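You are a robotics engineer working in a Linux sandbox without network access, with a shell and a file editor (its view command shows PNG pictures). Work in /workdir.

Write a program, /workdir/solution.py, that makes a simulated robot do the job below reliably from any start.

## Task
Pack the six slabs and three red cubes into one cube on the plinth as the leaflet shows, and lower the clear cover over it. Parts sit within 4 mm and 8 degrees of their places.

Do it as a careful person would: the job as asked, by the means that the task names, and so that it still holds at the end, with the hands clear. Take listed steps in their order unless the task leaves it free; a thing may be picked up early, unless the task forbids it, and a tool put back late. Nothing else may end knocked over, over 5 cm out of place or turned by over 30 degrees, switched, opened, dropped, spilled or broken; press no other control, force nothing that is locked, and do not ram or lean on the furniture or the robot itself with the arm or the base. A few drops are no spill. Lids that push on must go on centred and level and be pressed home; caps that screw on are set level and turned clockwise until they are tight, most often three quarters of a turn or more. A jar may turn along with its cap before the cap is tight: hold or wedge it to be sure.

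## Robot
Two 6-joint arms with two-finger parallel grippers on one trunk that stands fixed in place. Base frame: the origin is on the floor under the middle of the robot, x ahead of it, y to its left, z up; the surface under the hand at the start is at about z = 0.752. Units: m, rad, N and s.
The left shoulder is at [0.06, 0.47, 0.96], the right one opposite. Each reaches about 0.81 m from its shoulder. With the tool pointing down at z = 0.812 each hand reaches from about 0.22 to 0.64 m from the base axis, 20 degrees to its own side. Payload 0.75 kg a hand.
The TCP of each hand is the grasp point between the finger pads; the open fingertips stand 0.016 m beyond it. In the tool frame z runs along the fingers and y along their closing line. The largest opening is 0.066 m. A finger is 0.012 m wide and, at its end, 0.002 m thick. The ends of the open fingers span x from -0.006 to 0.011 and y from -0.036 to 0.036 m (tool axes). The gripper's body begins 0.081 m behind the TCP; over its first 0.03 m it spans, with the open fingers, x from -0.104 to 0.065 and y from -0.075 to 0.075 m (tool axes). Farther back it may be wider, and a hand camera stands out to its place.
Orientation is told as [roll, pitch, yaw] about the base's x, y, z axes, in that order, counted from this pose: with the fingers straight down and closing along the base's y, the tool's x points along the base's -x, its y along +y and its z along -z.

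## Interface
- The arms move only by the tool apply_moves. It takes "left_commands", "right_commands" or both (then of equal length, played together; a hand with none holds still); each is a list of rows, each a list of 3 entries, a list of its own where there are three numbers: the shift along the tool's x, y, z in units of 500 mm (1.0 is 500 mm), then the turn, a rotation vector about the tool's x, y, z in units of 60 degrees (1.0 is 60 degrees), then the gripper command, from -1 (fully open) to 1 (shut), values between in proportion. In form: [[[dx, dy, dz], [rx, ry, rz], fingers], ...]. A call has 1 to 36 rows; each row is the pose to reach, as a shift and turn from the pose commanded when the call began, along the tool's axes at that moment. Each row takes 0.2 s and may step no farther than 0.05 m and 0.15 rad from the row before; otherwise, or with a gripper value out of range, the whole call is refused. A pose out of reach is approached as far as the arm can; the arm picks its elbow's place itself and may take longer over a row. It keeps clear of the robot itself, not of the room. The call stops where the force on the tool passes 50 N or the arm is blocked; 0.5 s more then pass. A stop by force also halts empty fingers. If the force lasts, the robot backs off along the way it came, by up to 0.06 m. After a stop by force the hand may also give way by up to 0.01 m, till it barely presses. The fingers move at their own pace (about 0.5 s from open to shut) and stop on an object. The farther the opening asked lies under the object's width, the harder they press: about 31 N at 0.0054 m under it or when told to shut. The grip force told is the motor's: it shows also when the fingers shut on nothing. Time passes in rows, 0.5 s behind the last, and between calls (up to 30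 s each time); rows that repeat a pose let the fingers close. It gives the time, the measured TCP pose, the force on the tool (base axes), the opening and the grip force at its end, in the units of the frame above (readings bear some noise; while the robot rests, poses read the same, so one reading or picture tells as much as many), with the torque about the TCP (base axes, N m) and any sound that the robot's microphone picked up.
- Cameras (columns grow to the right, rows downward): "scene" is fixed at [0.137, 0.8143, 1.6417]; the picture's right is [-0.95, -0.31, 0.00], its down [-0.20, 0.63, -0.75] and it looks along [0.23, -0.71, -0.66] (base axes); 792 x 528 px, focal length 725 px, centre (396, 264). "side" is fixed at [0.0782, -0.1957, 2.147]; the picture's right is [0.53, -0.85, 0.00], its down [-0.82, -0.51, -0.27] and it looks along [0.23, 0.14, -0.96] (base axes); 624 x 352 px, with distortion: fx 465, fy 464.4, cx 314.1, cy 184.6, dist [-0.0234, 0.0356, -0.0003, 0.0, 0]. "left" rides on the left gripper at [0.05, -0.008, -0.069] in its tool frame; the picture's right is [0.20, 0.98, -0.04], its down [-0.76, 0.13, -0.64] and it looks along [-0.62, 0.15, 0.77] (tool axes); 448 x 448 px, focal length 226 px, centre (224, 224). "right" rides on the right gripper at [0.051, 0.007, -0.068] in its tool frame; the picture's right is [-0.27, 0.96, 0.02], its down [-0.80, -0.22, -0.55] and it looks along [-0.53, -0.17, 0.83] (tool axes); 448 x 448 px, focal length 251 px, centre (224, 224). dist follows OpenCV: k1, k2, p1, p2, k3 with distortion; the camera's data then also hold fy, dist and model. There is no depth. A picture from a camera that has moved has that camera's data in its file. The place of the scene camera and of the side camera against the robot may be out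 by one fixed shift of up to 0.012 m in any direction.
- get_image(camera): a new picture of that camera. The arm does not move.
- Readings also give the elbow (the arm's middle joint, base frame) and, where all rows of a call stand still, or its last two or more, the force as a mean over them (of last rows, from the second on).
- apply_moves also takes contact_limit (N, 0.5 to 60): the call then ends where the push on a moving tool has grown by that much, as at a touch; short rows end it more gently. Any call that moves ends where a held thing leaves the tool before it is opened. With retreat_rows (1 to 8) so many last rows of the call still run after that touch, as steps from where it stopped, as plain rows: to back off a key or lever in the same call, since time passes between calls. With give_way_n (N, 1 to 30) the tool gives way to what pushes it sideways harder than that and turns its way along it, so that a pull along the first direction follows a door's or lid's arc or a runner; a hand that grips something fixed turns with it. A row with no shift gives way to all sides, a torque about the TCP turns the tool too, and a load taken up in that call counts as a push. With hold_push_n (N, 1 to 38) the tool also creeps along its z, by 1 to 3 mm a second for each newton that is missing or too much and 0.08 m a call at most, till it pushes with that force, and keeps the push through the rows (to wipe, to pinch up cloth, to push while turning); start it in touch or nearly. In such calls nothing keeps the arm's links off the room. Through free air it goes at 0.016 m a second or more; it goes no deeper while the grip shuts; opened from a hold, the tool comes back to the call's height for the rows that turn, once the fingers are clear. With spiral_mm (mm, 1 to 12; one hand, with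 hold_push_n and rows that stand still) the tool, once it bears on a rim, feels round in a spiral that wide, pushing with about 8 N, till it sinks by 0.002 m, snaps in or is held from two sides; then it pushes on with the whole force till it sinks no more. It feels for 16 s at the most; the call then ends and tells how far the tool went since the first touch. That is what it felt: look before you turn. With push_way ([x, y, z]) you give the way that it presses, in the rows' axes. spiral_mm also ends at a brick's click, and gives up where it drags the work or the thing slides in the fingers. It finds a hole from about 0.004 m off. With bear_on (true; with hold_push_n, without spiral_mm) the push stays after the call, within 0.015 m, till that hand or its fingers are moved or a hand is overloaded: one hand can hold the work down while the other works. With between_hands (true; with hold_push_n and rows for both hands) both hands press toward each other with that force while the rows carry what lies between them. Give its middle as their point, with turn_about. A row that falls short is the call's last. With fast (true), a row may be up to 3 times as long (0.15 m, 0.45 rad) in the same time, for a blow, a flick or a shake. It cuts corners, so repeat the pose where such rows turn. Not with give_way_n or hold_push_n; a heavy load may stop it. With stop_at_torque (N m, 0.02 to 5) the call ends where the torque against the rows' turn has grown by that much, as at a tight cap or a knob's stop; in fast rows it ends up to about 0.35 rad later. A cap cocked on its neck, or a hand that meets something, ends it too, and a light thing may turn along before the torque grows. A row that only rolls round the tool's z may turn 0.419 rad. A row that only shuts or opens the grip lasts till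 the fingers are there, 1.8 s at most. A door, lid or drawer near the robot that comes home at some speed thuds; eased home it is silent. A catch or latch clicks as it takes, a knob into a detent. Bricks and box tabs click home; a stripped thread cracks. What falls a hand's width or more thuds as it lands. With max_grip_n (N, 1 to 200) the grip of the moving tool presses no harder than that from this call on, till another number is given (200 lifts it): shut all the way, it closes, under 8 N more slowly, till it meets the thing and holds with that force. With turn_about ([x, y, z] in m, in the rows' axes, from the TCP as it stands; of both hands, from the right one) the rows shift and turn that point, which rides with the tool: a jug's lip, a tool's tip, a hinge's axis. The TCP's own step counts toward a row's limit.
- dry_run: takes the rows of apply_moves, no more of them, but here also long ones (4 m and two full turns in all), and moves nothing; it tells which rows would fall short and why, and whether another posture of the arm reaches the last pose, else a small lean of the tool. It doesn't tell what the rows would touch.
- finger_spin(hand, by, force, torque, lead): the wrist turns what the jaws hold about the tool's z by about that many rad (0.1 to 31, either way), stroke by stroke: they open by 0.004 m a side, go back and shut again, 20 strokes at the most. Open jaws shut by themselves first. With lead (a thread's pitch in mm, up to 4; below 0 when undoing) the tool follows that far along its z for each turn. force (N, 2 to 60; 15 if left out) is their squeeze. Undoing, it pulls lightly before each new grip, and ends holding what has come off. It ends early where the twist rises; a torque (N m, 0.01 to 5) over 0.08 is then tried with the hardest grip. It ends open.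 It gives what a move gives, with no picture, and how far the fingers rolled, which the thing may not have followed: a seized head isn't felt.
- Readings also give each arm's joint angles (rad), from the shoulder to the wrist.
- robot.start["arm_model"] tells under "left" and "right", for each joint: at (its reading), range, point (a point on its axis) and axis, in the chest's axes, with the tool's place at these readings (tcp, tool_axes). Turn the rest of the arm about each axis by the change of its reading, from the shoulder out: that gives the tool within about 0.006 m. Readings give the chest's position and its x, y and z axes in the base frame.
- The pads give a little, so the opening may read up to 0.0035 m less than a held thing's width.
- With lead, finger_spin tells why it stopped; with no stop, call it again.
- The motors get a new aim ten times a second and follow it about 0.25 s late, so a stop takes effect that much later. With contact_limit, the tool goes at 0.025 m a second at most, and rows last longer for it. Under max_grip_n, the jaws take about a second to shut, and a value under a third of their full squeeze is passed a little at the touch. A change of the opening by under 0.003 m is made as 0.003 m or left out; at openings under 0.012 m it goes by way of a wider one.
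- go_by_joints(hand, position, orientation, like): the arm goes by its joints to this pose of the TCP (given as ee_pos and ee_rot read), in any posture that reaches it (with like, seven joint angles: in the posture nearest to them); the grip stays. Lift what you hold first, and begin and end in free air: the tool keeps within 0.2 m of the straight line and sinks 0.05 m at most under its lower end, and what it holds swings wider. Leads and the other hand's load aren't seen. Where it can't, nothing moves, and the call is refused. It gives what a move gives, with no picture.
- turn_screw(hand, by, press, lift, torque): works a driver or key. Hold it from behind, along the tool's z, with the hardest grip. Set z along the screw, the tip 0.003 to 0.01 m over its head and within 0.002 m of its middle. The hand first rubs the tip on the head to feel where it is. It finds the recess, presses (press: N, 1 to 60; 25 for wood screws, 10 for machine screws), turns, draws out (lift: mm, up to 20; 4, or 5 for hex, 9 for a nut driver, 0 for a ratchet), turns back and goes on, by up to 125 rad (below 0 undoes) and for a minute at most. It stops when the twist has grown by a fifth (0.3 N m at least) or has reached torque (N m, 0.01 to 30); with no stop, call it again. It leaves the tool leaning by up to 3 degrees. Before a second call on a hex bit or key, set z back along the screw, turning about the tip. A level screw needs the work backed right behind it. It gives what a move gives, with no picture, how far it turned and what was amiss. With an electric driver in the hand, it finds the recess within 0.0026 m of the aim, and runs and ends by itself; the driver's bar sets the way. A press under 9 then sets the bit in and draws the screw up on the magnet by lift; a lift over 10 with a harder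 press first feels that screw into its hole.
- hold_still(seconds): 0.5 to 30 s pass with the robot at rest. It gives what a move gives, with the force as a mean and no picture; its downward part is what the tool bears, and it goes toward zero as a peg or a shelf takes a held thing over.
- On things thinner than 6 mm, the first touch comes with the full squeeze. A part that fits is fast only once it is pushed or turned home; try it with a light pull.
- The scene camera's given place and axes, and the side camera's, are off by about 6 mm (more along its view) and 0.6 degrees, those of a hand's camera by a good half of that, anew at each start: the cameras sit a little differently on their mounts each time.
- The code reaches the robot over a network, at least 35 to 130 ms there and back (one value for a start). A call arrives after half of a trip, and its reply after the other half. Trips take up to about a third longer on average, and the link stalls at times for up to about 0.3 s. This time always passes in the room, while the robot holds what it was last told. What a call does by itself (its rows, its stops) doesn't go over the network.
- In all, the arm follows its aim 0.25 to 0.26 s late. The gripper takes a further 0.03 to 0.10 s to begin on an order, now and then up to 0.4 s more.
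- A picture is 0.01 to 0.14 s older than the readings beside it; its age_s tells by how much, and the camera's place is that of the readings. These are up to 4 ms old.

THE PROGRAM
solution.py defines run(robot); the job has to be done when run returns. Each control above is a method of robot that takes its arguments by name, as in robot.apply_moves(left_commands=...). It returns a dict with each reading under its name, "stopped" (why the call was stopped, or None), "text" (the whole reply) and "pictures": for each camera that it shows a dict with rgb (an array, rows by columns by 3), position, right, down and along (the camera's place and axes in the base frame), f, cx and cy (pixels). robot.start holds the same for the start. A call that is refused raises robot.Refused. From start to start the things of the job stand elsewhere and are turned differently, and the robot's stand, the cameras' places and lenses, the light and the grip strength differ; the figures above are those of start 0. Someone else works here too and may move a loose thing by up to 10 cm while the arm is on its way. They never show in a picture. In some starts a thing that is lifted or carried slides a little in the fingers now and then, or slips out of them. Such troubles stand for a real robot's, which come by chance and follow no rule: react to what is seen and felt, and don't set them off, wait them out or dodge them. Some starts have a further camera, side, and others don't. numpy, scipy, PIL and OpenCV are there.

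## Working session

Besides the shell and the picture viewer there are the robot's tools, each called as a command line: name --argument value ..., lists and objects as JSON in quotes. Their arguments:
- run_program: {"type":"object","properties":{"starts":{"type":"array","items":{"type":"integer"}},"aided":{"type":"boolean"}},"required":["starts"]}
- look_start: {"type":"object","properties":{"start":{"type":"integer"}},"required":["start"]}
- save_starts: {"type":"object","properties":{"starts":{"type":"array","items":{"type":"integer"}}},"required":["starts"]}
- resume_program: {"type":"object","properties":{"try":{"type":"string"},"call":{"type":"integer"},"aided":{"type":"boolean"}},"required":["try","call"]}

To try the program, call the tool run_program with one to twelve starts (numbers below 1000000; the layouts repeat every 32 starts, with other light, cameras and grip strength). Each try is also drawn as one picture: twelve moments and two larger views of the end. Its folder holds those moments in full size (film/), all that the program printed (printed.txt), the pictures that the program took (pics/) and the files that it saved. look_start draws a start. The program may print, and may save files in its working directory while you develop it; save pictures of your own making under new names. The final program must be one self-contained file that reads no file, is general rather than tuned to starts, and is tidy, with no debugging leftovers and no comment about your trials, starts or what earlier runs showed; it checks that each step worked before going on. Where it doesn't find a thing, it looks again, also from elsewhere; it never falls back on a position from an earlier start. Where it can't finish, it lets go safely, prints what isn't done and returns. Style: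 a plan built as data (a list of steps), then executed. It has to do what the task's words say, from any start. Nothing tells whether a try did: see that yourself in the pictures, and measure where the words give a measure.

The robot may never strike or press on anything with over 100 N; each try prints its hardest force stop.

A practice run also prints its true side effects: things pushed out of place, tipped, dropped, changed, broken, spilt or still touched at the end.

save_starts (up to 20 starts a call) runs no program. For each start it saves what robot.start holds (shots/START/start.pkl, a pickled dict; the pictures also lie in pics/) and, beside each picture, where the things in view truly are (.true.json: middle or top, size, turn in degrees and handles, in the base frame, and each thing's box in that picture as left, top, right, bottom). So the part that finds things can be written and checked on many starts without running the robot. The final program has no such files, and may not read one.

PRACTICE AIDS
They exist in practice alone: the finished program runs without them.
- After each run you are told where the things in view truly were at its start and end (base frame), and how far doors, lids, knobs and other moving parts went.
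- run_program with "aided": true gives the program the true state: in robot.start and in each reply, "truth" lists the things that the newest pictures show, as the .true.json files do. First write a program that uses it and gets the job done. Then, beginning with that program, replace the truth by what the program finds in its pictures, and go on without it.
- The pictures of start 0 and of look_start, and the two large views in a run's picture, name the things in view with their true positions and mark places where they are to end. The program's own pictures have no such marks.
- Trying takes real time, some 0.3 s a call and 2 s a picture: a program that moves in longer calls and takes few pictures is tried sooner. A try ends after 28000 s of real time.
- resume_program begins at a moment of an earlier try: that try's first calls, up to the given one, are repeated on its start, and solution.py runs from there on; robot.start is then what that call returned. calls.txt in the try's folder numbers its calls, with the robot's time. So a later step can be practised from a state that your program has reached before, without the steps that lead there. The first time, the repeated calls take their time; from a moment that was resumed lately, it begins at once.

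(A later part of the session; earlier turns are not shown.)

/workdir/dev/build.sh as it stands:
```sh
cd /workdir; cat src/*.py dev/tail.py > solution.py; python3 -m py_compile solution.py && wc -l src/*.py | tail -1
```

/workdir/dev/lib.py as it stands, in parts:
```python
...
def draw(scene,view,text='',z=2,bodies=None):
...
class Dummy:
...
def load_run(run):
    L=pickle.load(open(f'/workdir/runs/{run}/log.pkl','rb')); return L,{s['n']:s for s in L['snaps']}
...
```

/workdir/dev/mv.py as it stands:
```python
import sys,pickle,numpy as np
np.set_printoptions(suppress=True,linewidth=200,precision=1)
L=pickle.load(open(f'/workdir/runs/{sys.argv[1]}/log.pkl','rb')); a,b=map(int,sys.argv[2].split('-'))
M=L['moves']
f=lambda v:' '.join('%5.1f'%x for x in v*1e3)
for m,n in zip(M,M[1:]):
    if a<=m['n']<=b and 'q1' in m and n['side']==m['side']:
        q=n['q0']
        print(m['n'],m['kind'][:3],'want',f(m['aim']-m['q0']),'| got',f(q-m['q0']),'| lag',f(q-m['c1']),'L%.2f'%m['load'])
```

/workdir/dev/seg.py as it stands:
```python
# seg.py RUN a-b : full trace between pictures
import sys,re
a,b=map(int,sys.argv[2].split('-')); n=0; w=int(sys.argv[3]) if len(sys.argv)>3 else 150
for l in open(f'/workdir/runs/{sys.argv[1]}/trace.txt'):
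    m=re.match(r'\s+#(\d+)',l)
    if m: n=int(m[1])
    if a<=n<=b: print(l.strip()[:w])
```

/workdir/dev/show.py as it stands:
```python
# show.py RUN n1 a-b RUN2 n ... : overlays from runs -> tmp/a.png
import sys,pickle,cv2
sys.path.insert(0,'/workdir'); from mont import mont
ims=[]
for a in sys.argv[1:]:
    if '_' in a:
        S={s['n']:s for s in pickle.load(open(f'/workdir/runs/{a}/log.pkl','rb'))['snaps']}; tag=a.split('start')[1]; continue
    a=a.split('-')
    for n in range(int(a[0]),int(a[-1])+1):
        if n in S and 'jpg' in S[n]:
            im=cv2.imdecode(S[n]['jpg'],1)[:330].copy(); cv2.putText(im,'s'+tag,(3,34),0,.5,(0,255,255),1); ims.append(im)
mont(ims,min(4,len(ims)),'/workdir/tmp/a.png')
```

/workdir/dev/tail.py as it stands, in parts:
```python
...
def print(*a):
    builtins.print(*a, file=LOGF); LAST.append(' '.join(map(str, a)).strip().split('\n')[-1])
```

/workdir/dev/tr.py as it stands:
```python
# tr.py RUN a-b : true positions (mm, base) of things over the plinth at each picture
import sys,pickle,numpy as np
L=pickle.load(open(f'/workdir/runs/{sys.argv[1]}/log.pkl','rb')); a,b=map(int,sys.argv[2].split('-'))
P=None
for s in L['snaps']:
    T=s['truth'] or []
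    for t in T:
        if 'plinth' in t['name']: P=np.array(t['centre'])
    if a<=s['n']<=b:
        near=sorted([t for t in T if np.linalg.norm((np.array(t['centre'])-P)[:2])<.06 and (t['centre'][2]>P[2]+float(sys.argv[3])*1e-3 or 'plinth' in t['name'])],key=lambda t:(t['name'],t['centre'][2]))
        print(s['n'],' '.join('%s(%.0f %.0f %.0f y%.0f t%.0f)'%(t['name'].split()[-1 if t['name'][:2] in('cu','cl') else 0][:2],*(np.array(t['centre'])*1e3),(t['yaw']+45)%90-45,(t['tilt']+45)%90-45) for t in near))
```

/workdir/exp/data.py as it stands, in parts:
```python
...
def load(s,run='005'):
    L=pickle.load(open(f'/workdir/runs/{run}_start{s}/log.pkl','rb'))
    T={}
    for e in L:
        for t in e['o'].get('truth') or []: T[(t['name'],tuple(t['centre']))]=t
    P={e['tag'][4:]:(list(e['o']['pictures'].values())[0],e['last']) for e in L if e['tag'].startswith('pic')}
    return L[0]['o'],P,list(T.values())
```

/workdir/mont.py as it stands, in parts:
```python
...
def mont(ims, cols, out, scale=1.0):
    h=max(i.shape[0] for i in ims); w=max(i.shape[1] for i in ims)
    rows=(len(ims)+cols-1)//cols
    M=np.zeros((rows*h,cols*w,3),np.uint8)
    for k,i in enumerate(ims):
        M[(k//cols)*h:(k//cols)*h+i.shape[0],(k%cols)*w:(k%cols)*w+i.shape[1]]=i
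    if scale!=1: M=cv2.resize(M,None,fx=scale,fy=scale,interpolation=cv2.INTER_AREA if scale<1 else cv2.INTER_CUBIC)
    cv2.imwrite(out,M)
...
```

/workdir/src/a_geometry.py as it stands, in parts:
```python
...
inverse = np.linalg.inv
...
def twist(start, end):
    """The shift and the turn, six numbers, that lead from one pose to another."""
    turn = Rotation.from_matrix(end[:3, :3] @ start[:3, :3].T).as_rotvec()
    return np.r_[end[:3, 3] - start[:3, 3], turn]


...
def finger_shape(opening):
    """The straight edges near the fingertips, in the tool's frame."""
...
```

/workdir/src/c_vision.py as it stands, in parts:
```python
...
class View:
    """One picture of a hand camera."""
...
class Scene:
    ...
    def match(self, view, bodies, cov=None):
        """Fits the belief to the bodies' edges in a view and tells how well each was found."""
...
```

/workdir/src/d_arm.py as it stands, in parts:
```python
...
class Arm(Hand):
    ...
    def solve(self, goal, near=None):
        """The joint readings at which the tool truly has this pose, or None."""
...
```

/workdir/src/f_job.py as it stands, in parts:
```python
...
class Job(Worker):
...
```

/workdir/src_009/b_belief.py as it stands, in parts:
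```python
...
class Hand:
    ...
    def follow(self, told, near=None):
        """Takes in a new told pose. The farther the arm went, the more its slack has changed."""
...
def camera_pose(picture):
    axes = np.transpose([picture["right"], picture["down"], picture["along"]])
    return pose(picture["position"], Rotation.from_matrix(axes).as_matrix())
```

```bash
cd /workdir && python3 dev/seg.py 010_start1 171-175 200; python3 dev/tr.py 010_start1 171-175 80; python3 dev/mv.py 010_start1 171-173; grep -h calib runs/010_start*/trace.txt | awk '{printf "%s %s %s %s %s | ", $2,$3,$4,$5,$6; if (NR%4==0) print ""}'; ls -d runs/010*; python3 dev/show.py 010_start1 171-174 010_start11 17-20
```

```text
#171 c438 l k13 bl9/9 gr6/9 pl2/9 co0/9 cr9/9 re10/9 bo4/8
SEEN [345.9 2.1] cr[-0.0 -0.2 0.8] y-0 t0 re[0.6 0.1 0.1] y-0 t0 re[0.3 -1.7 -0.0] y0 t0 gr[0.2 0.4 0.3] y0 t0 bl[0.0 -0.2 -0.1] y-0 t0 cr[-0.9 1.2 0.7] y-1 t0 gr[0.4 0.0 -0.2] y0 t0 bl[-0.2 -0.5 0.4]
TRUE [344.0 0.0] cr[-0.5 -0.0 -0.4] y0 t0 re[-0.8 -0.3 -0.4] y0 t0 re[-1.0 -0.2 -0.6] y0 t0 gr[0.0 0.3 0.0] y0 t0 bl[-0.3 0.0 0.0] y0 t0 cr[-0.8 0.8 -0.8] y-1 t0 gr[0.9 -0.1 -0.2] y1 t0 bl[0.5 -1.0 -0
STEP push the plinth back to where it stood call 438 k 0.968
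route [345.9 2.1] [465.9 -9.9] [465.9 -9.9]
shove left plinth [79.6 -8.   0. ] [ 25.6  -6.3 -96.5] -22.698415538017375
#172 c443 l k13 bl3/8 gr10/6 pl3/9 cr6/6 re5/7 bo1/7
miss [-0.3 10.0 -6.0] [2.2 -0.5 1.5]
#173 c448 l k13 bl5/2 gr7/0 pl1/0 co2/8 cr10/2 re7/1 bo2/9 bo5/9 | co2/8 bo2/9 bo6/9 | AGAIN plinth 0.48/0.00>0.10/0 | AGAIN blue 0.67/0.00>0.84/3 | AGAIN green 0.85/0.00>0.57/3 | AGAIN cream 0.90/0.0
#174 c450 l k13 bl6/0 bl3/2 gr7/4 gr3/5 pl3/2 co9/7 cr10/9 re7/9 bo6/9 | gr4/3 co9/7 cr10/9 re7/8 bo6/9 | co9/7 cr10/9 re7/9 bo6/9 | AGAIN blue 0.62/0.00>0.82/4 | AGAIN blue 0.22/0.00>0.78/2 | AGAIN g
#175 c452 l k13 bl5/9 gr6/9 gr5/3 pl4/3 co7/8 cr10/9 re8/9 bo0/7 bo5/9 | bl5/9 gr6/9 co7/8 cr10/9 re8/9 bo0/7 bo5/9 | AGAIN plinth 0.46/0.00>0.88/4 | AGAIN blue 0.33/0.00>0.93/4 | AGAIN green 0.57/0.0
SEEN [396.6 -21.8] cr[-0.1 -0.2 0.8] y-0 t0 re[0.5 0.1 0.0] y-0 t0 re[0.3 -1.7 -0.0] y0 t0 gr[0.2 0.4 0.3] y0 t0 bl[0.1 0.7 -0.3] y-0 t0 cr[-1.9 -5.2 0.7] y-7 t0 gr[-5.9 -6.7 -0.2] y-6 t0 bl[-4.7 -11.
TRUE [393.0 -25.0] cr[-0.7 1.3 -0.4] y0 t0 re[-0.2 1.4 -0.4] y0 t0 re[-0.7 0.7 -0.6] y0 t0 gr[-0.1 1.1 0.0] y0 t0 bl[0.3 1.2 0.0] y0 t0 cr[-0.6 3.0 -0.8] y-1 t0 gr[0.2 1.7 -0.2] y0 t0 bl[0.5 0.9 -0.2]
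STEP pack the cream part at cell (0, 1, 2) call 452 k 0.968
no grip
no grip
no grip
no grip
Setback in 'pack the cream part at cell (0, 1, 2)': there is no way to take the cream thing
STEP pack the cream part at cell (0, 1, 2) call 452 k 0.968
no grip
no grip
no grip
no grip
Setback in 'pack the cream part at cell (0, 1, 2)': there is no way to take the cream thing
STEP pack the cream part at cell (0, 1, 2) call 452 k 0.968
no grip
no grip
no grip
no grip
Setback in 'pack the cream part at cell (0, 1, 2)': there is no way to take the cream thing
STEP pack the cream part at cell (0, 1, 2) call 452 k 0.968
no grip
no grip
no grip
no grip
Setback in 'pack the cream part at cell (0, 1, 2)': there is no way to take the cream thing
STEP pack the cream part at cell (0, 1, 2) call 452 k 0.968
no grip
no grip
no grip
no grip
Setback in 'pack the cream part at cell (0, 1, 2)': there is no way to take the cream thing
STEP pack the cream part at cell (0, 1, 2) call 452 k 0.968
Not done: pack the cream part at cell (0, 1, 2); pack the green part at cell (0, 0, 1); pack the blue part at cell (2, 0, 1); pack the red part at cell (2, 2, 2); push the plinth back to where it stoo
171 pl(344 0 761 y-14 t0)
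172 pl(344 0 761 y-14 t0)
173 pl(393 -25 761 y-43 t0)
174 pl(393 -25 761 y-43 t0)
175 pl(393 -25 761 y-43 t0)
171 run want 157.2 -230.2 799.6 -287.7 -684.6 2777.0 | got 151.6 -240.0 792.2 -260.0 -708.3 2742.1 | lag  -7.6  -4.6  -8.4  31.0 -20.2 -38.1 L0.47
171 run want   6.0 124.0  30.2 -64.7 -104.1  90.9 | got   3.4 117.4  23.6 -37.3 -126.7  53.0 | lag  -4.6  -1.5  -7.6  30.7 -19.1 -41.0 L0.47
172 run want -150.0 144.4 -262.9  28.3 119.8 -171.7 | got -141.6 130.7 -286.4  68.4 110.0 -212.5 | lag  10.0  -8.1  -8.5  38.0 -14.3 -37.2 L0.52
172 run want   4.3 -61.3  53.1 -29.8  52.2  36.1 | got   3.8 -64.1  33.7   3.7  30.3  -5.2 | lag  -2.5  43.1  -4.5  31.3 -26.4 -37.9 L0.51
172 run want -175.8 -14.4 -394.7 217.7 412.6 -285.2 | got -178.6  -1.9 -429.2 251.6 413.7 -319.6 | lag  -1.3  18.5 -19.5  31.8  -3.5 -31.0 L0.54
173 run want  36.1  26.8 -46.5 -43.9  39.1 -1155.8 | got  29.0  39.0 -85.5  -9.7  47.2 -1189.6 | lag  -9.1  18.3 -24.1  37.5   3.5 -30.3 L0.55
left 0.97 [2.3 -0.2 -2.2 | left 0.98 [2.4 -0.3 -2.5 | right 0.92 [2.6 -0.1 -0.2 | right 0.88 [2.8 -0.0 -0.3 | 
left 1.00 [-1.4 2.1 1.0 | left 1.00 [-1.5 2.1 1.3 | right 0.95 [-0.1 -0.1 5.0 | right 0.95 [-0.1 -0.1 5.1 | 
left 1.00 [0.7 0.5 -3.5 | left 0.99 [0.7 0.4 -3.5 | right 0.96 [4.2 1.9 -1.1 | right 0.97 [4.1 2.0 -1.1 | 
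left 0.70 [0.6 0.8 2.9 | left 0.78 [-0.4 2.3 4.5 | right 0.96 [-0.6 -1.4 -2.1 | right 0.96 [-0.4 -1.4 -2.5 | 
left 0.97 [-2.6 -2.9 2.7 | left 0.95 [-2.7 -2.9 3.0 | right 0.89 [3.7 2.2 -0.1 | right 0.88 [3.8 2.3 -0.3 | 
left 0.98 [-1.0 0.8 -1.4 | left 0.99 [-1.0 0.9 -1.5 | right 0.94 [2.7 0.5 -3.6 | right 0.66 [2.9 0.6 -4.1 | 
left 0.96 [-4.4 1.7 -0.5 | left 0.99 [-4.4 1.6 -0.6 | right 0.95 [0.4 1.8 2.5 | right 0.97 [0.3 1.9 2.5 | 
left 0.98 [4.9 -0.0 -5.0 | left 1.00 [5.0 -0.0 -5.2 | right 0.96 [-3.5 2.3 -1.4 | right 0.90 [-3.6 2.3 -1.2 | 
left 0.87 [1.0 2.7 3.2 | left 0.86 [0.9 2.7 3.5 | right 0.96 [-8.1 -1.6 5.6 | right 0.98 [-8.1 -1.7 5.8 | 
left 1.00 [1.6 -1.9 -4.7 | left 0.97 [1.7 -2.0 -5.2 | right 0.94 [-1.5 1.0 2.8 | right 0.90 [-1.5 1.0 2.8 | 
left 0.97 [0.6 0.0 3.0 | left 0.97 [0.6 -0.0 3.1 | right 0.77 [-2.3 1.9 4.6 | right 0.52 [-2.1 2.1 4.1 | 
left 0.99 [3.5 -0.8 -4.7 | left 0.96 [3.5 -0.8 -4.8 | right 0.93 [-4.1 0.6 3.0 | right 0.82 [-4.2 0.6 3.2 | 
runs/010_start0
runs/010_start1
runs/010_start10
runs/010_start11
runs/010_start12
runs/010_start3
runs/010_start4
runs/010_start5
runs/010_start6
runs/010_start7
runs/010_start8
runs/010_start9
```

View /workdir/tmp/a.png

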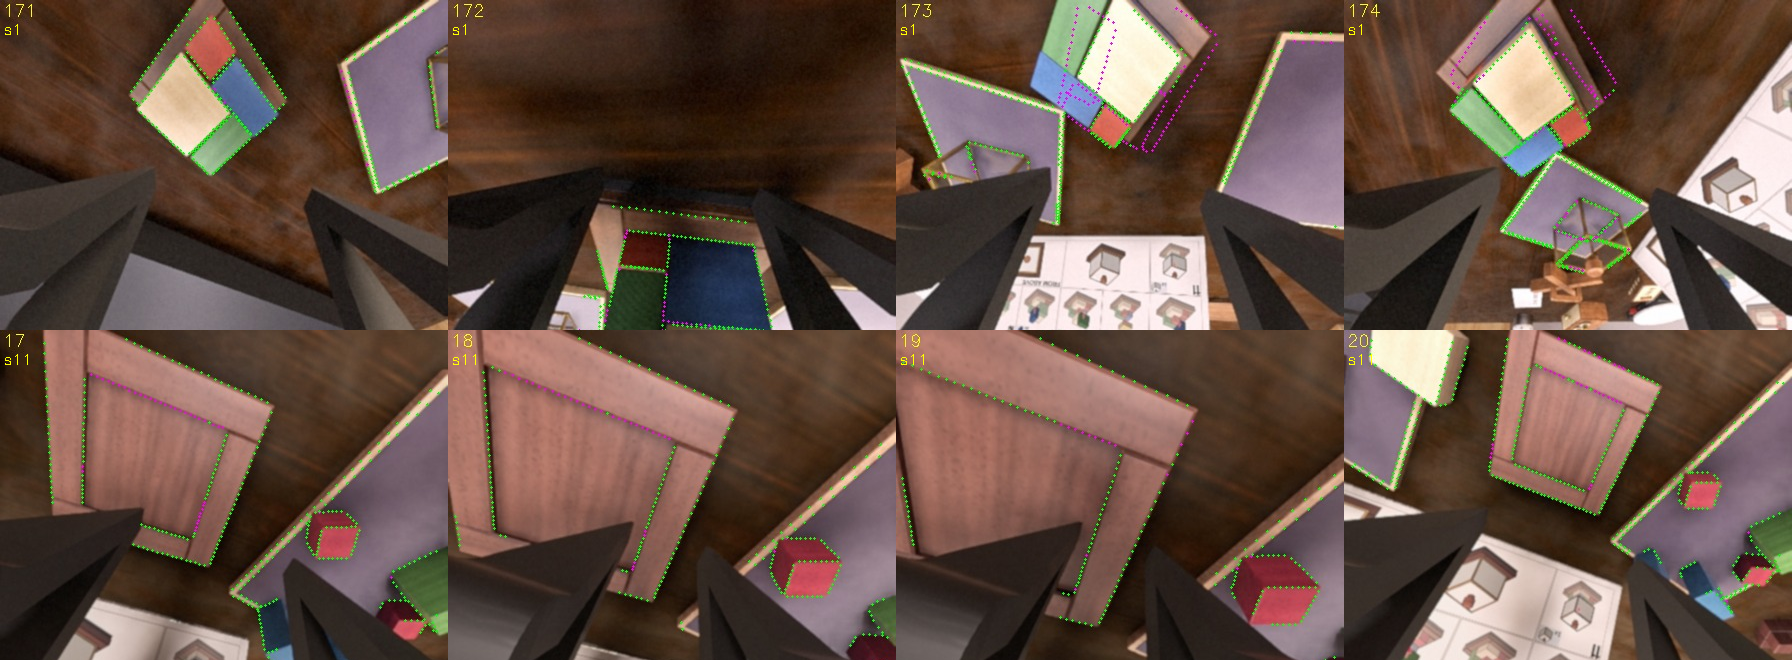

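```bash
cd /workdir && sed -n '437,443p' runs/010_start1/calls.txt | cut -c1-400; ls runs/010_start11/pics | head -12; ls runs/010_start11; cat mont.py dev/lib.py
```

```text
437 543.6 s apply_moves
438 543.7 s get_image
439 549.1 s apply_moves
440 550.4 s apply_moves
441 551.4 s apply_moves
442 553.3 s apply_moves
443 553.4 s get_image
000_left.json
000_left.png
000_right.json
000_right.png
000_scene.json
000_scene.png
000_side.json
000_side.png
006_left.json
006_left.png
008_left.json
008_left.png
calls.txt
film
film.png
log.pkl
pics
printed.txt
solution.py
trace.txt
import sys, cv2, numpy as np
def mont(ims, cols, out, scale=1.0):
    h=max(i.shape[0] for i in ims); w=max(i.shape[1] for i in ims)
    rows=(len(ims)+cols-1)//cols
    M=np.zeros((rows*h,cols*w,3),np.uint8)
    for k,i in enumerate(ims):
        M[(k//cols)*h:(k//cols)*h+i.shape[0],(k%cols)*w:(k%cols)*w+i.shape[1]]=i
    if scale!=1: M=cv2.resize(M,None,fx=scale,fy=scale,interpolation=cv2.INTER_AREA if scale<1 else cv2.INTER_CUBIC)
    cv2.imwrite(out,M)
if __name__=='__main__':
    out=sys.argv[1]; cols=int(sys.argv[2]); sc=float(sys.argv[3])
    ims=[]
    for f in sys.argv[4:]:
        i=cv2.imread(f); cv2.putText(i,f[-32:],(3,12),0,0.4,(0,255,255),1); ims.append(i)
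    mont(ims,cols,out,sc)
import sys,glob,time,pickle,os
sys.path.insert(0,'/workdir'); sys.path.insert(0,'/workdir/exp')
TR=[]
def trace(*a): TR.append(a)
for _f in sorted(glob.glob('/workdir/'+os.environ.get('SRC','src')+'/*.py')): exec(compile(open(_f).read(),_f,'exec'))
from mont import mont
np.set_printoptions(suppress=True,linewidth=220,precision=3)
COL=dict(red=(0,0,255),green=(0,255,0),blue=(255,128,0),cream=(255,0,255),board=(255,255,0),plinth=(0,255,255),cover=(255,255,255),fingers=(0,128,255))
def draw(scene,view,text='',z=2,bodies=None):
    im=cv2.resize(np.uint8(255*(view.colours[...,::-1]/255)**.75),None,fx=z,fy=z,interpolation=cv2.INTER_CUBIC)
    B=scene.known() if bodies is None else bodies
    if B:
        S,_=scene.sample(view,B)
        if len(S.points):
            m,su,_=view.measure(S,2.5)
            for u,o,ok in zip(view.project(S.points),S.owner,(su>.5)&(abs(m)<1.5)):
                cv2.circle(im,tuple(np.int32(((u+.5)*z-.5).round()).tolist()),1,(0,255,0) if ok else (255,0,255),-1)
    cv2.putText(im,text,(3,16),0,.55,(0,255,255),1)
    return im
class Dummy:
    Refused=RuntimeError
    def __init__(s,start): s.start=start
def load_run(run):
    L=pickle.load(open(f'/workdir/runs/{run}/log.pkl','rb')); return L,{s['n']:s for s in L['snaps']}
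def restore(L,s,job=None):
    job=job or Job(Dummy(L['start'])); it=job.belief.items
    job.belief.restore(s['state'])
    for i,p in zip(it,s['parents']):
        if p is not None: i.parent=it[p]
    for b,(k,f) in zip(job.scene.bodies,s['bodies']): b.known=k; b.shape=FORMS[b.kind][f]
    job.scene.sought=s.get('sought')
    for b,l in zip(job.scene.bodies,s.get('free',s.get('level',[]))): b.freedom=(LOOSE,LEVEL,WEDGED)[int(l)]
    for a,(ang,o) in zip(job.arms,s['arms']): a.linkage.angles=ang; a.opening=o
    job.arm=[a for a in job.arms if a.side==s['arm']][0]
    job.held=next((b for b in job.scene.bodies if b.parent is job.arm.tool),None)
    return job
def picture(s): return dict(s['pic'],rgb=cv2.imdecode(s['png'],1))
```

```bash
cd /workdir/dev && cat > t_cal.py <<'E'
from lib import *
import json
def cal_pics(run,side):
    fs=sorted(glob.glob(f'/workdir/runs/{run}/pics/*_{side}.png'))[1:3]
    return [dict(json.load(open(f[:-3]+'json')),rgb=cv2.imread(f)[...,::-1]) for f in fs]
if __name__=='__main__':
    print(cal_pics('010_start11','left')[0].keys())
    print({k:v for k,v in cal_pics('010_start11','left')[0].items() if k!='rgb'})
    for r in sorted(glob.glob('/workdir/runs/010*')): print(r, len(glob.glob(r+'/pics/*.png')))
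    L,S=load_run('010_start1')
    M=[m for m in L['moves'] if m['n']==171]
    for m in M: print({k:np.round(v,3) for k,v in m.items() if k in('q0','aim','c0','c1','q1')})
    job=Job(Dummy(L['start'])); print(job.arms[0].linkage.limits)
E
OPENBLAS_NUM_THREADS=1 python3 t_cal.py
```

```text
dict_keys(['position', 'right', 'down', 'along', 'f', 'cx', 'cy', 'age_s', 'rgb'])
{'position': [0.4212, 0.0906, 0.9987], 'right': [0.1556, 0.9657, -0.2077], 'down': [0.4068, 0.1289, 0.9044], 'along': [0.9001, -0.2253, -0.3728], 'f': 234.8, 'cx': 224.0, 'cy': 224.0, 'age_s': 0.041}
/workdir/runs/010_start0 226
/workdir/runs/010_start1 183
/workdir/runs/010_start10 206
/workdir/runs/010_start11 186
/workdir/runs/010_start12 244
/workdir/runs/010_start3 235
/workdir/runs/010_start4 218
/workdir/runs/010_start5 300
/workdir/runs/010_start6 227
/workdir/runs/010_start7 300
/workdir/runs/010_start8 296
/workdir/runs/010_start9 257
{'aim': array([ 1.221,  0.568,  1.541, -0.302,  0.882,  1.053]), 'q0': array([ 1.064,  0.799,  0.742, -0.014,  1.567, -1.724]), 'c0': array([ 1.07 ,  0.748,  0.765, -0.037,  1.566, -1.701]), 'q1': array([ 1.215,  0.559,  1.534, -0.274,  0.859,  1.018]), 'c1': array([ 1.223,  0.563,  1.542, -0.305,  0.879,  1.056])}
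{'aim': array([ 1.221,  0.683,  1.564, -0.339,  0.754,  1.109]), 'q0': array([ 1.215,  0.559,  1.534, -0.274,  0.859,  1.018]), 'c0': array([ 1.223,  0.563,  1.542, -0.305,  0.879,  1.056]), 'q1': array([ 1.218,  0.676,  1.556, -0.312,  0.733,  1.07 ]), 'c1': array([ 1.223,  0.677,  1.565, -0.342,  0.751,  1.112])}
[[-3.054  3.054]
 [-1.815  1.222]
 [ 0.035  3.107]
 [-3.054  3.054]
 [-1.833  2.199]
 [-3.054  3.054]]
```

```bash
cd /workdir && python3 dev/mv.py 010_start1 158-170 | cut -c1-150; cd dev; cat > t_lag.py <<'E'
from lib import *
for r in sorted(glob.glob('/workdir/runs/%s*'%sys.argv[1])):
    L=pickle.load(open(r+'/log.pkl','rb')); M=L['moves']
    for side in ('left','right'):
        rows=[(m['n'],(n['q0']-m['c1'])/[1,m['load'],1,1,1,1]*1e3,m['fw']) for m,n in zip(M,M[1:]) if 'q1' in m and n['side']==m['side']==side and m['kind']=='run' and not m['held']]
        lag=np.array([x[1] for x in rows]); fw=np.array([x[2] for x in rows])
        med=[[np.median(lag[fw[:,j]==d,j]) for j in range(6)] for d in (0,1)]
        bad=[x[0] for x in rows if abs(x[1][3:]).max()>18]
        print(r.split('_')[-1],side[0],' '.join('%.0f/%.0f'%(a,b) for a,b in zip(*med)),'bad',bad[:3],len(bad))
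E
OPENBLAS_NUM_THREADS=1 python3 t_lag.py 010
```

```text
158 tri want  -1.4  -8.0   0.0  -0.3  -0.2   0.0 | got  -2.1 -10.2   2.2   2.8  -2.8  -3.4 | lag   3.1  49.8   2.9  -0.3   8.6   0.5 L0.55
159 run want   0.0 -23.3 -57.9  -0.2  81.2   1.1 | got   1.5 -18.4 -71.0  -1.6  92.0   0.3 | lag   3.0  54.8   1.8  -3.6   6.4   2.7 L0.55
159 run want  82.6 -50.1 -48.0  -2.8  84.8  83.7 | got  80.0 -46.8 -61.3  -7.0  94.4  82.2 | lag  -4.5  52.7   1.7  -0.9   5.0  -4.6 L0.54
160 run want  -2.5 130.5 -236.9   4.5  98.6 1220.9 | got  -0.1 136.4 -248.5   3.4 108.9 1219.6 | lag   0.4  12.2   3.4  -3.2   5.8  -4.6 L0.57
161 run want -33.8 -195.3 362.3  -9.1 -274.4 1199.3 | got -33.1 -192.3 357.0 -13.1 -269.6 1195.4 | lag   2.2  51.3  -6.2  -0.7   8.3  -7.2 L0.53
162 run want 353.5 -159.2 655.6 -849.8 -529.9 1584.1 | got 354.5 -157.9 657.9 -852.6 -529.7 1591.0 | lag  -1.0  42.5   1.2   0.5   3.7   3.7 L0.46
162 run want  -5.7 107.4  34.5 -103.5 -97.7 148.3 | got  -3.0 106.0  34.1 -102.6 -94.5 151.2 | lag   4.2   3.7  -1.4   4.2   6.7  -0.2 L0.46
163 tri want   1.6   7.0   0.0   3.4  16.2   0.0 | got  -0.8   1.4   2.8   2.3  -0.2  -2.7 | lag  -0.7  -0.5   1.4  -0.6 -12.9  -2.9 L0.46
164 tri want   0.6   3.3   0.0   1.8   9.0   0.0 | got  -0.3  -0.0   0.4   0.2   0.1  -0.4 | lag  -1.5  -3.2   1.8  -1.8 -19.9  -3.3 L0.46
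165 tri want   0.2   3.1   0.0   1.6   7.8   0.0 | got   0.0   0.0   0.0   0.0   0.0   0.0 | lag  -1.7  -5.7   1.8  -3.0 -26.2  -3.3 L0.46
166 tri want  -0.0   3.2   0.0   1.4   7.4   0.0 | got   0.0   0.0   0.0   0.0   0.0   0.0 | lag  -1.6  -8.2   1.8  -4.2 -32.1  -3.3 L0.46
167 tri want  -0.2   3.2   0.0   1.3   7.0   0.0 | got   0.0   0.0   0.0   0.0   0.0   0.0 | lag  -1.5 -10.8   1.8  -5.3 -37.7  -3.3 L0.46
168 run want -26.3  19.2 -25.5  -6.5  -6.7 -22.2 | got -27.3   3.9 -28.1  -5.1 -42.5 -32.6 | lag   0.5 -10.2  12.4   4.7 -32.2  -6.9 L0.46
168 run want  20.0 -58.3  16.3  49.3  81.2 -44.6 | got  16.4 -73.3  20.2  47.1  40.3 -50.3 | lag  -5.6  26.2  18.9  -4.3 -45.4  -2.2 L0.46
168 run want -350.7 209.2 -846.4 911.3 803.2 -956.8 | got -355.1 213.0 -872.8 938.3 799.7 -990.9 | lag  -2.9   9.9 -11.4  24.9  -7.9 -30.6 L0.55
169 run want  31.9  68.2 -111.0 -23.1  66.3 -1159.5 | got  26.6  81.5 -157.6  -0.1  80.2 -1185.8 | lag  -7.3  19.5 -31.6  26.3   9.4 -22.8 L0.56
170 run want  34.8 -77.6 167.8 -27.9 -69.4 -1166.2 | got  30.3 -77.1 145.3  -8.3 -71.8 -1193.0 | lag  -6.5  50.5 -23.6  22.9   1.1 -23.3 L0.55
start0 l 2/-2 95/13 13/1 2/-1 3/-2 2/-4 bad [] 0
start0 r 2/-3 94/11 15/0 2/-2 0/-6 1/-5 bad [] 0
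start1 l 3/-2 93/10 11/0 1/-1 2/-1 3/-2 bad [168, 168, 168] 12
start1 r 2/-3 94/7 14/1 0/-2 3/-4 2/-4 bad [14] 1
start10 l 2/-1 82/8 17/7 1/-2 -1/-4 4/-3 bad [] 0
start10 r 2/-2 90/13 12/4 1/-1 -1/-3 2/-4 bad [] 0
start11 l 1/-2 95/11 14/0 1/-3 2/-4 2/-5 bad [] 0
start11 r 1/-2 96/13 11/-3 -1/-1 8/-4 3/-1 bad [] 0
start12 l 2/-2 91/12 12/0 1/-0 2/-3 3/-2 bad [] 0
start12 r 2/-3 103/20 8/-3 2/-0 3/-1 2/-4 bad [] 0
start3 l 2/-2 86/11 15/2 1/0 0/-4 1/-3 bad [] 0
start3 r 2/-2 98/11 10/-2 2/-1 5/1 2/-4 bad [] 0
start4 l 2/-2 94/10 13/-1 1/-1 3/-4 3/-3 bad [163] 1
start4 r 2/-4 132/12 12/-9 3/-1 5/-1 4/-5 bad [164, 180, 186] 3
start5 l 2/-2 89/8 18/4 2/-1 -1/-5 2/-2 bad [] 0
start5 r 2/-3 86/11 16/-0 2/-0 1/-5 3/-3 bad [197, 231] 2
start6 l 1/-3 88/12 15/3 1/-0 1/-2 4/-2 bad [] 0
start6 r 2/-2 87/11 14/-1 1/-2 3/-4 2/-7 bad [] 0
start7 l 3/-3 92/9 14/3 2/-1 3/-7 2/-4 bad [5, 74, 172] 3
start7 r 0/-2 118/28 7/-7 4/1 4/-3 -2/-10 bad [202, 221, 222] 6
start8 l 3/-2 95/8 14/2 0/-1 0/-3 5/-2 bad [] 0
start8 r 2/-3 95/9 13/-1 1/-1 3/-3 2/-4 bad [] 0
start9 l 2/-2 88/13 14/-2 2/-2 5/-3 4/-4 bad [167] 1
start9 r 1/-2 89/9 14/2 1/-2 2/-4 2/-4 bad [] 0
```

```bash
cd /workdir && python3 dev/seg.py 010_start1 163-168 90; cat > solution.py <<'E'
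def run(robot):
    print({k: v for k, v in robot.start.items() if k in ("text", "stopped")}, list(robot.start))
    r = robot.dry_run(left_commands=[[[0, 0, 0.004], [0, 0, 0], -0.3], [[0.01, 0, 0.004], [0, 0, 0], -0.3], [[-0.01, 0, 0.004], [0, 0, 0], -0.3]])
    print(r)
    raise SystemExit("probe only")
E
```

```text
#163 c419 l k13 bl1/9 gr1/1 pl4/9 co1/8 re2/8 bo2/8 bo5/8 | bl1/9 pl4/9 co1/8 re2/9 bo2/8 
miss [0.1 4.0 -4.1] [0.6 -0.2 -0.0]
#164 c421 l k13 bl1/9 pl4/9 co1/8 re1/8 bo2/8 bo5/8
miss [0.2 2.2 -2.2] [0.3 -0.4 0.0]
#165 c423 l k13 bl1/9 pl4/9 co1/8 re1/9 bo2/8 bo5/7
miss [0.4 2.0 -2.1] [0.2 -0.4 0.0]
#166 c425 l k13 bl1/9 pl4/9 co1/8 re1/9 bo2/8 bo5/7
miss [0.4 2.0 -2.2] [0.2 -0.4 0.0]
#167 c427 l k13 bl1/9 pl4/9 co1/8 re1/8 bo2/8 bo5/7
miss [0.5 1.9 -2.2] [0.2 -0.4 0.0]
#168 c429 l k13 bl1/9 pl4/9 co1/8 re1/8 bo2/8 bo5/7
miss [0.5 1.9 -2.2] [0.3 -0.4 0.1]
```

resume_program --try "010_start1" --call 428

```text
start 1: the program crashed; ended at 529 s after 1 calls; force stops 0; side effects: the hand isn't clear of cube wall0; picture: runs/011_start1/film.png
truly, at the start (base frame, m): cube puzzle plinth middle [0.482, -0.02, 0.761], turned 168.0 degrees; cream slab middle [0.437, -0.171, 0.772], turned -108.0 degrees; red cube middle [0.417, 0.141, 0.772], turned 27.0 degrees; red cube middle [0.392, 0.18, 0.761], turned -53.0 degrees; green slab middle [0.448, 0.209, 0.784], turned -40.0 degrees; blue slab middle [0.581, 0.243, 0.784], turned -143.0 degrees; cream slab middle [0.368, -0.283, 0.766], turned 136.0 degrees; green slab middle [0.551, 0.199, 0.784], turned 154.0 degrees; blue slab middle [0.502, 0.175, 0.784], turned -95.0 degrees; red cube middle [0.487, 0.105, 0.772], turned -83.0 degrees; clear cover middle [0.505, -0.207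, 0.809], turned -109.0 degrees; purple parts board middle [0.487, -0.207, 0.755], turned -112.0 degrees; cherry puzzle frame middle [0.511, -0.398, 0.784], turned -9.0 degrees; upper cherry bar middle [0.511, -0.402, 0.773], turned 36.0 degrees; lower cherry bar middle [0.51, -0.402, 0.773], turned -54.0 degrees; purple parts board middle [0.503, 0.175, 0.755], turned -99.0 degrees
truly, at the end (base frame, m): cube puzzle plinth middle [0.344, 0.0, 0.761], turned 166.0 degrees; cream slab middle [0.352, -0.014, 0.78], turned 76.0 degrees; red cube middle [0.343, 0.0, 0.803], turned 166.0 degrees; red cube middle [0.374, 0.017, 0.826], turned 75.0 degrees; green slab middle [0.324, -0.018, 0.815], turned 166.0 degrees; blue slab middle [0.324, 0.017, 0.792], turned 166.0 degrees; cream slab middle [0.335, 0.015, 0.826], turned -105.0 degrees; green slab middle [0.361, 0.02, 0.792], turned 166.0 degrees; blue slab middle [0.363, -0.017, 0.815], turned -15.0 degrees; red cube middle [0.315, -0.017, 0.78], turned 76.0 degrees; clear cover middle [0.505, -0.207, 0.809], turned -109.0 degrees; purple parts board middle [0.487, -0.207, 0.755], turned -112.0 degrees; purple parts board middle [0.503, 0.175, 0.755], turned -99.0 degrees; cherry puzzle frame middle [0.511, -0.398, 0.784], turned -9.0 degrees; code card middle [0.439, -0.556, 0.75], turned -84.0 degrees; upper cherry bar middle [0.511, -0.402, 0.773], turned 36.0 degrees
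truly, parts that move: sliding lid of the secret box slides from 0 (shut) to 66 (open) mm: 0 at the start, 0 to 0 on the way, 0 at the end
{'stopped': None, 'text': "clock: 528.9\nleft_ee_pos: [0.2743, -0.0132, 0.814]\nleft_ee_rot: [0.063, -0.703, -0.377]\nleft_ft_force: [0.1, -2.3, 1.8]\nleft_torque: [0.04, -0.07, 0.06]\nleft_grip_width: 0.0079\nleft_finger_force: 0.0\nleft_joint angles: [1.372, 0.653, 0.0, 1.632, -0.984, 0.761, 1.726]\nleft_elbow: [0.1051, 0.245, 1.1619]\nright_ee_pos: [0.2987, -0.4398, 0.988]\nright_ee_rot: [-0.061, 0.012, -0.016]\nright_ft_force: [5.8, 1.8, -0.6]\nright_torque: [0.07, -0.17, -0.02]\nright_grip_width: 0.066\nright_finger_force: 0.0\nright_joint angles: [0.173, -0.344, 0.0, 2.168, -0.059, 1.342, 0.202]\nright_elbow: [0.0149, -0.4779, 1.2618]\nleft joints allow a turn about the tool's z of: [0.524, -1.047]\nchest position: [-0.0, -0.0, 0.96]\nchest axes: [[1.0, 0.0, 0.0], [0.0, 1.0, 0.0], [0.0, 0.0, 1.0]]"} ['stopped', 'text', 'clock', 'left_ee_pos', 'left_ee_rot', 'left_ft_force', 'left_torque', 'left_grip_width', 'left_finger_force', 'left_joint angles', 'left_elbow', 'right_ee_pos', 'right_ee_rot', 'right_ft_force', 'right_torque', 'right_grip_width', 'right_finger_force', 'right_joint angles', 'right_elbow', "left joints allow a turn about the tool's z of", 'chest position', 'chest axes', 'pictures', 'arm_model']
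{'stopped': None, 'text': "left hand would fall short: row 2 (row 2: the arm would meet the robot's body; short by 0.005 m and 0.0 rad; another posture of the arm reaches the last pose)", 'left hand would fall short': "row 2 (row 2: the arm would meet the robot's body; short by 0.005 m and 0.0 rad; another posture of the arm reaches the last pose)", 'pictures': {}}
probe only
```

```bash
cd /workdir && bash dev/build.sh && cd dev && cat > t_cal.py <<'E'
from lib import *
import json
def cal_pics(run,side):
    fs=sorted(glob.glob(f'/workdir/runs/{run}/pics/*_{side}.png'))[1:3]
    return [dict(json.load(open(f[:-3]+'json')),rgb=cv2.imread(f)[...,::-1]) for f in fs]
if __name__=='__main__':
    ims=[]
    for run,side in (('010_start11','left'),('010_start8','right'),('010_start3','right')):
        L,S=load_run(run); job=Job(Dummy(L['start'])); arm=job.arms[side=='right']
        for p,o in zip(cal_pics(run,side),(.0396,.066)):
            arm.opening=o; arm.follow(camera_pose(p)@inverse(arm.bracket), arm.solve(camera_pose(p)@inverse(arm.bracket))); arm.fingers.shape=finger_shape(o)
            v=View(p,arm); m,=job.scene.match(v,[arm.fingers]); print(run,m,twist(arm.bracket,arm.camera.value)*1e3)
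            ims.append(draw(job.scene,v,run,2,[arm.fingers])[200:800])
    mont(ims,2,'/workdir/tmp/a.png',.85)
E
OPENBLAS_NUM_THREADS=1 python3 t_cal.py
```

```text
 1608 total
010_start11 Match(share=np.float64(1.0), found=np.float64(0.922780172490492), edges=np.int64(6)) [ 1.472 -0.227  0.124  3.386  0.694 -3.648]
010_start11 Match(share=np.float64(1.0), found=np.float64(0.8134753436861951), edges=np.int64(6)) [ 1.766 -0.4   -0.681  4.519  1.247 -5.894]
010_start8 Match(share=np.float64(1.0), found=np.float64(0.7701753230233278), edges=np.int64(4)) [-2.757  1.788  5.451 -1.537  0.596  0.25 ]
010_start8 Match(share=np.float64(1.0), found=np.float64(0.43565153800365), edges=np.int64(2)) [-2.584  1.937  5.047 -1.884  0.879  2.944]
010_start3 Match(share=np.float64(1.0), found=np.float64(0.9395100983762832), edges=np.int64(6)) [ 2.258  0.356 -2.741  0.298 -0.467 -1.195]
010_start3 Match(share=np.float64(1.0), found=np.float64(0.6406164098141799), edges=np.int64(3)) [ 2.263  0.366 -2.587  1.137 -0.312 -0.6  ]
```

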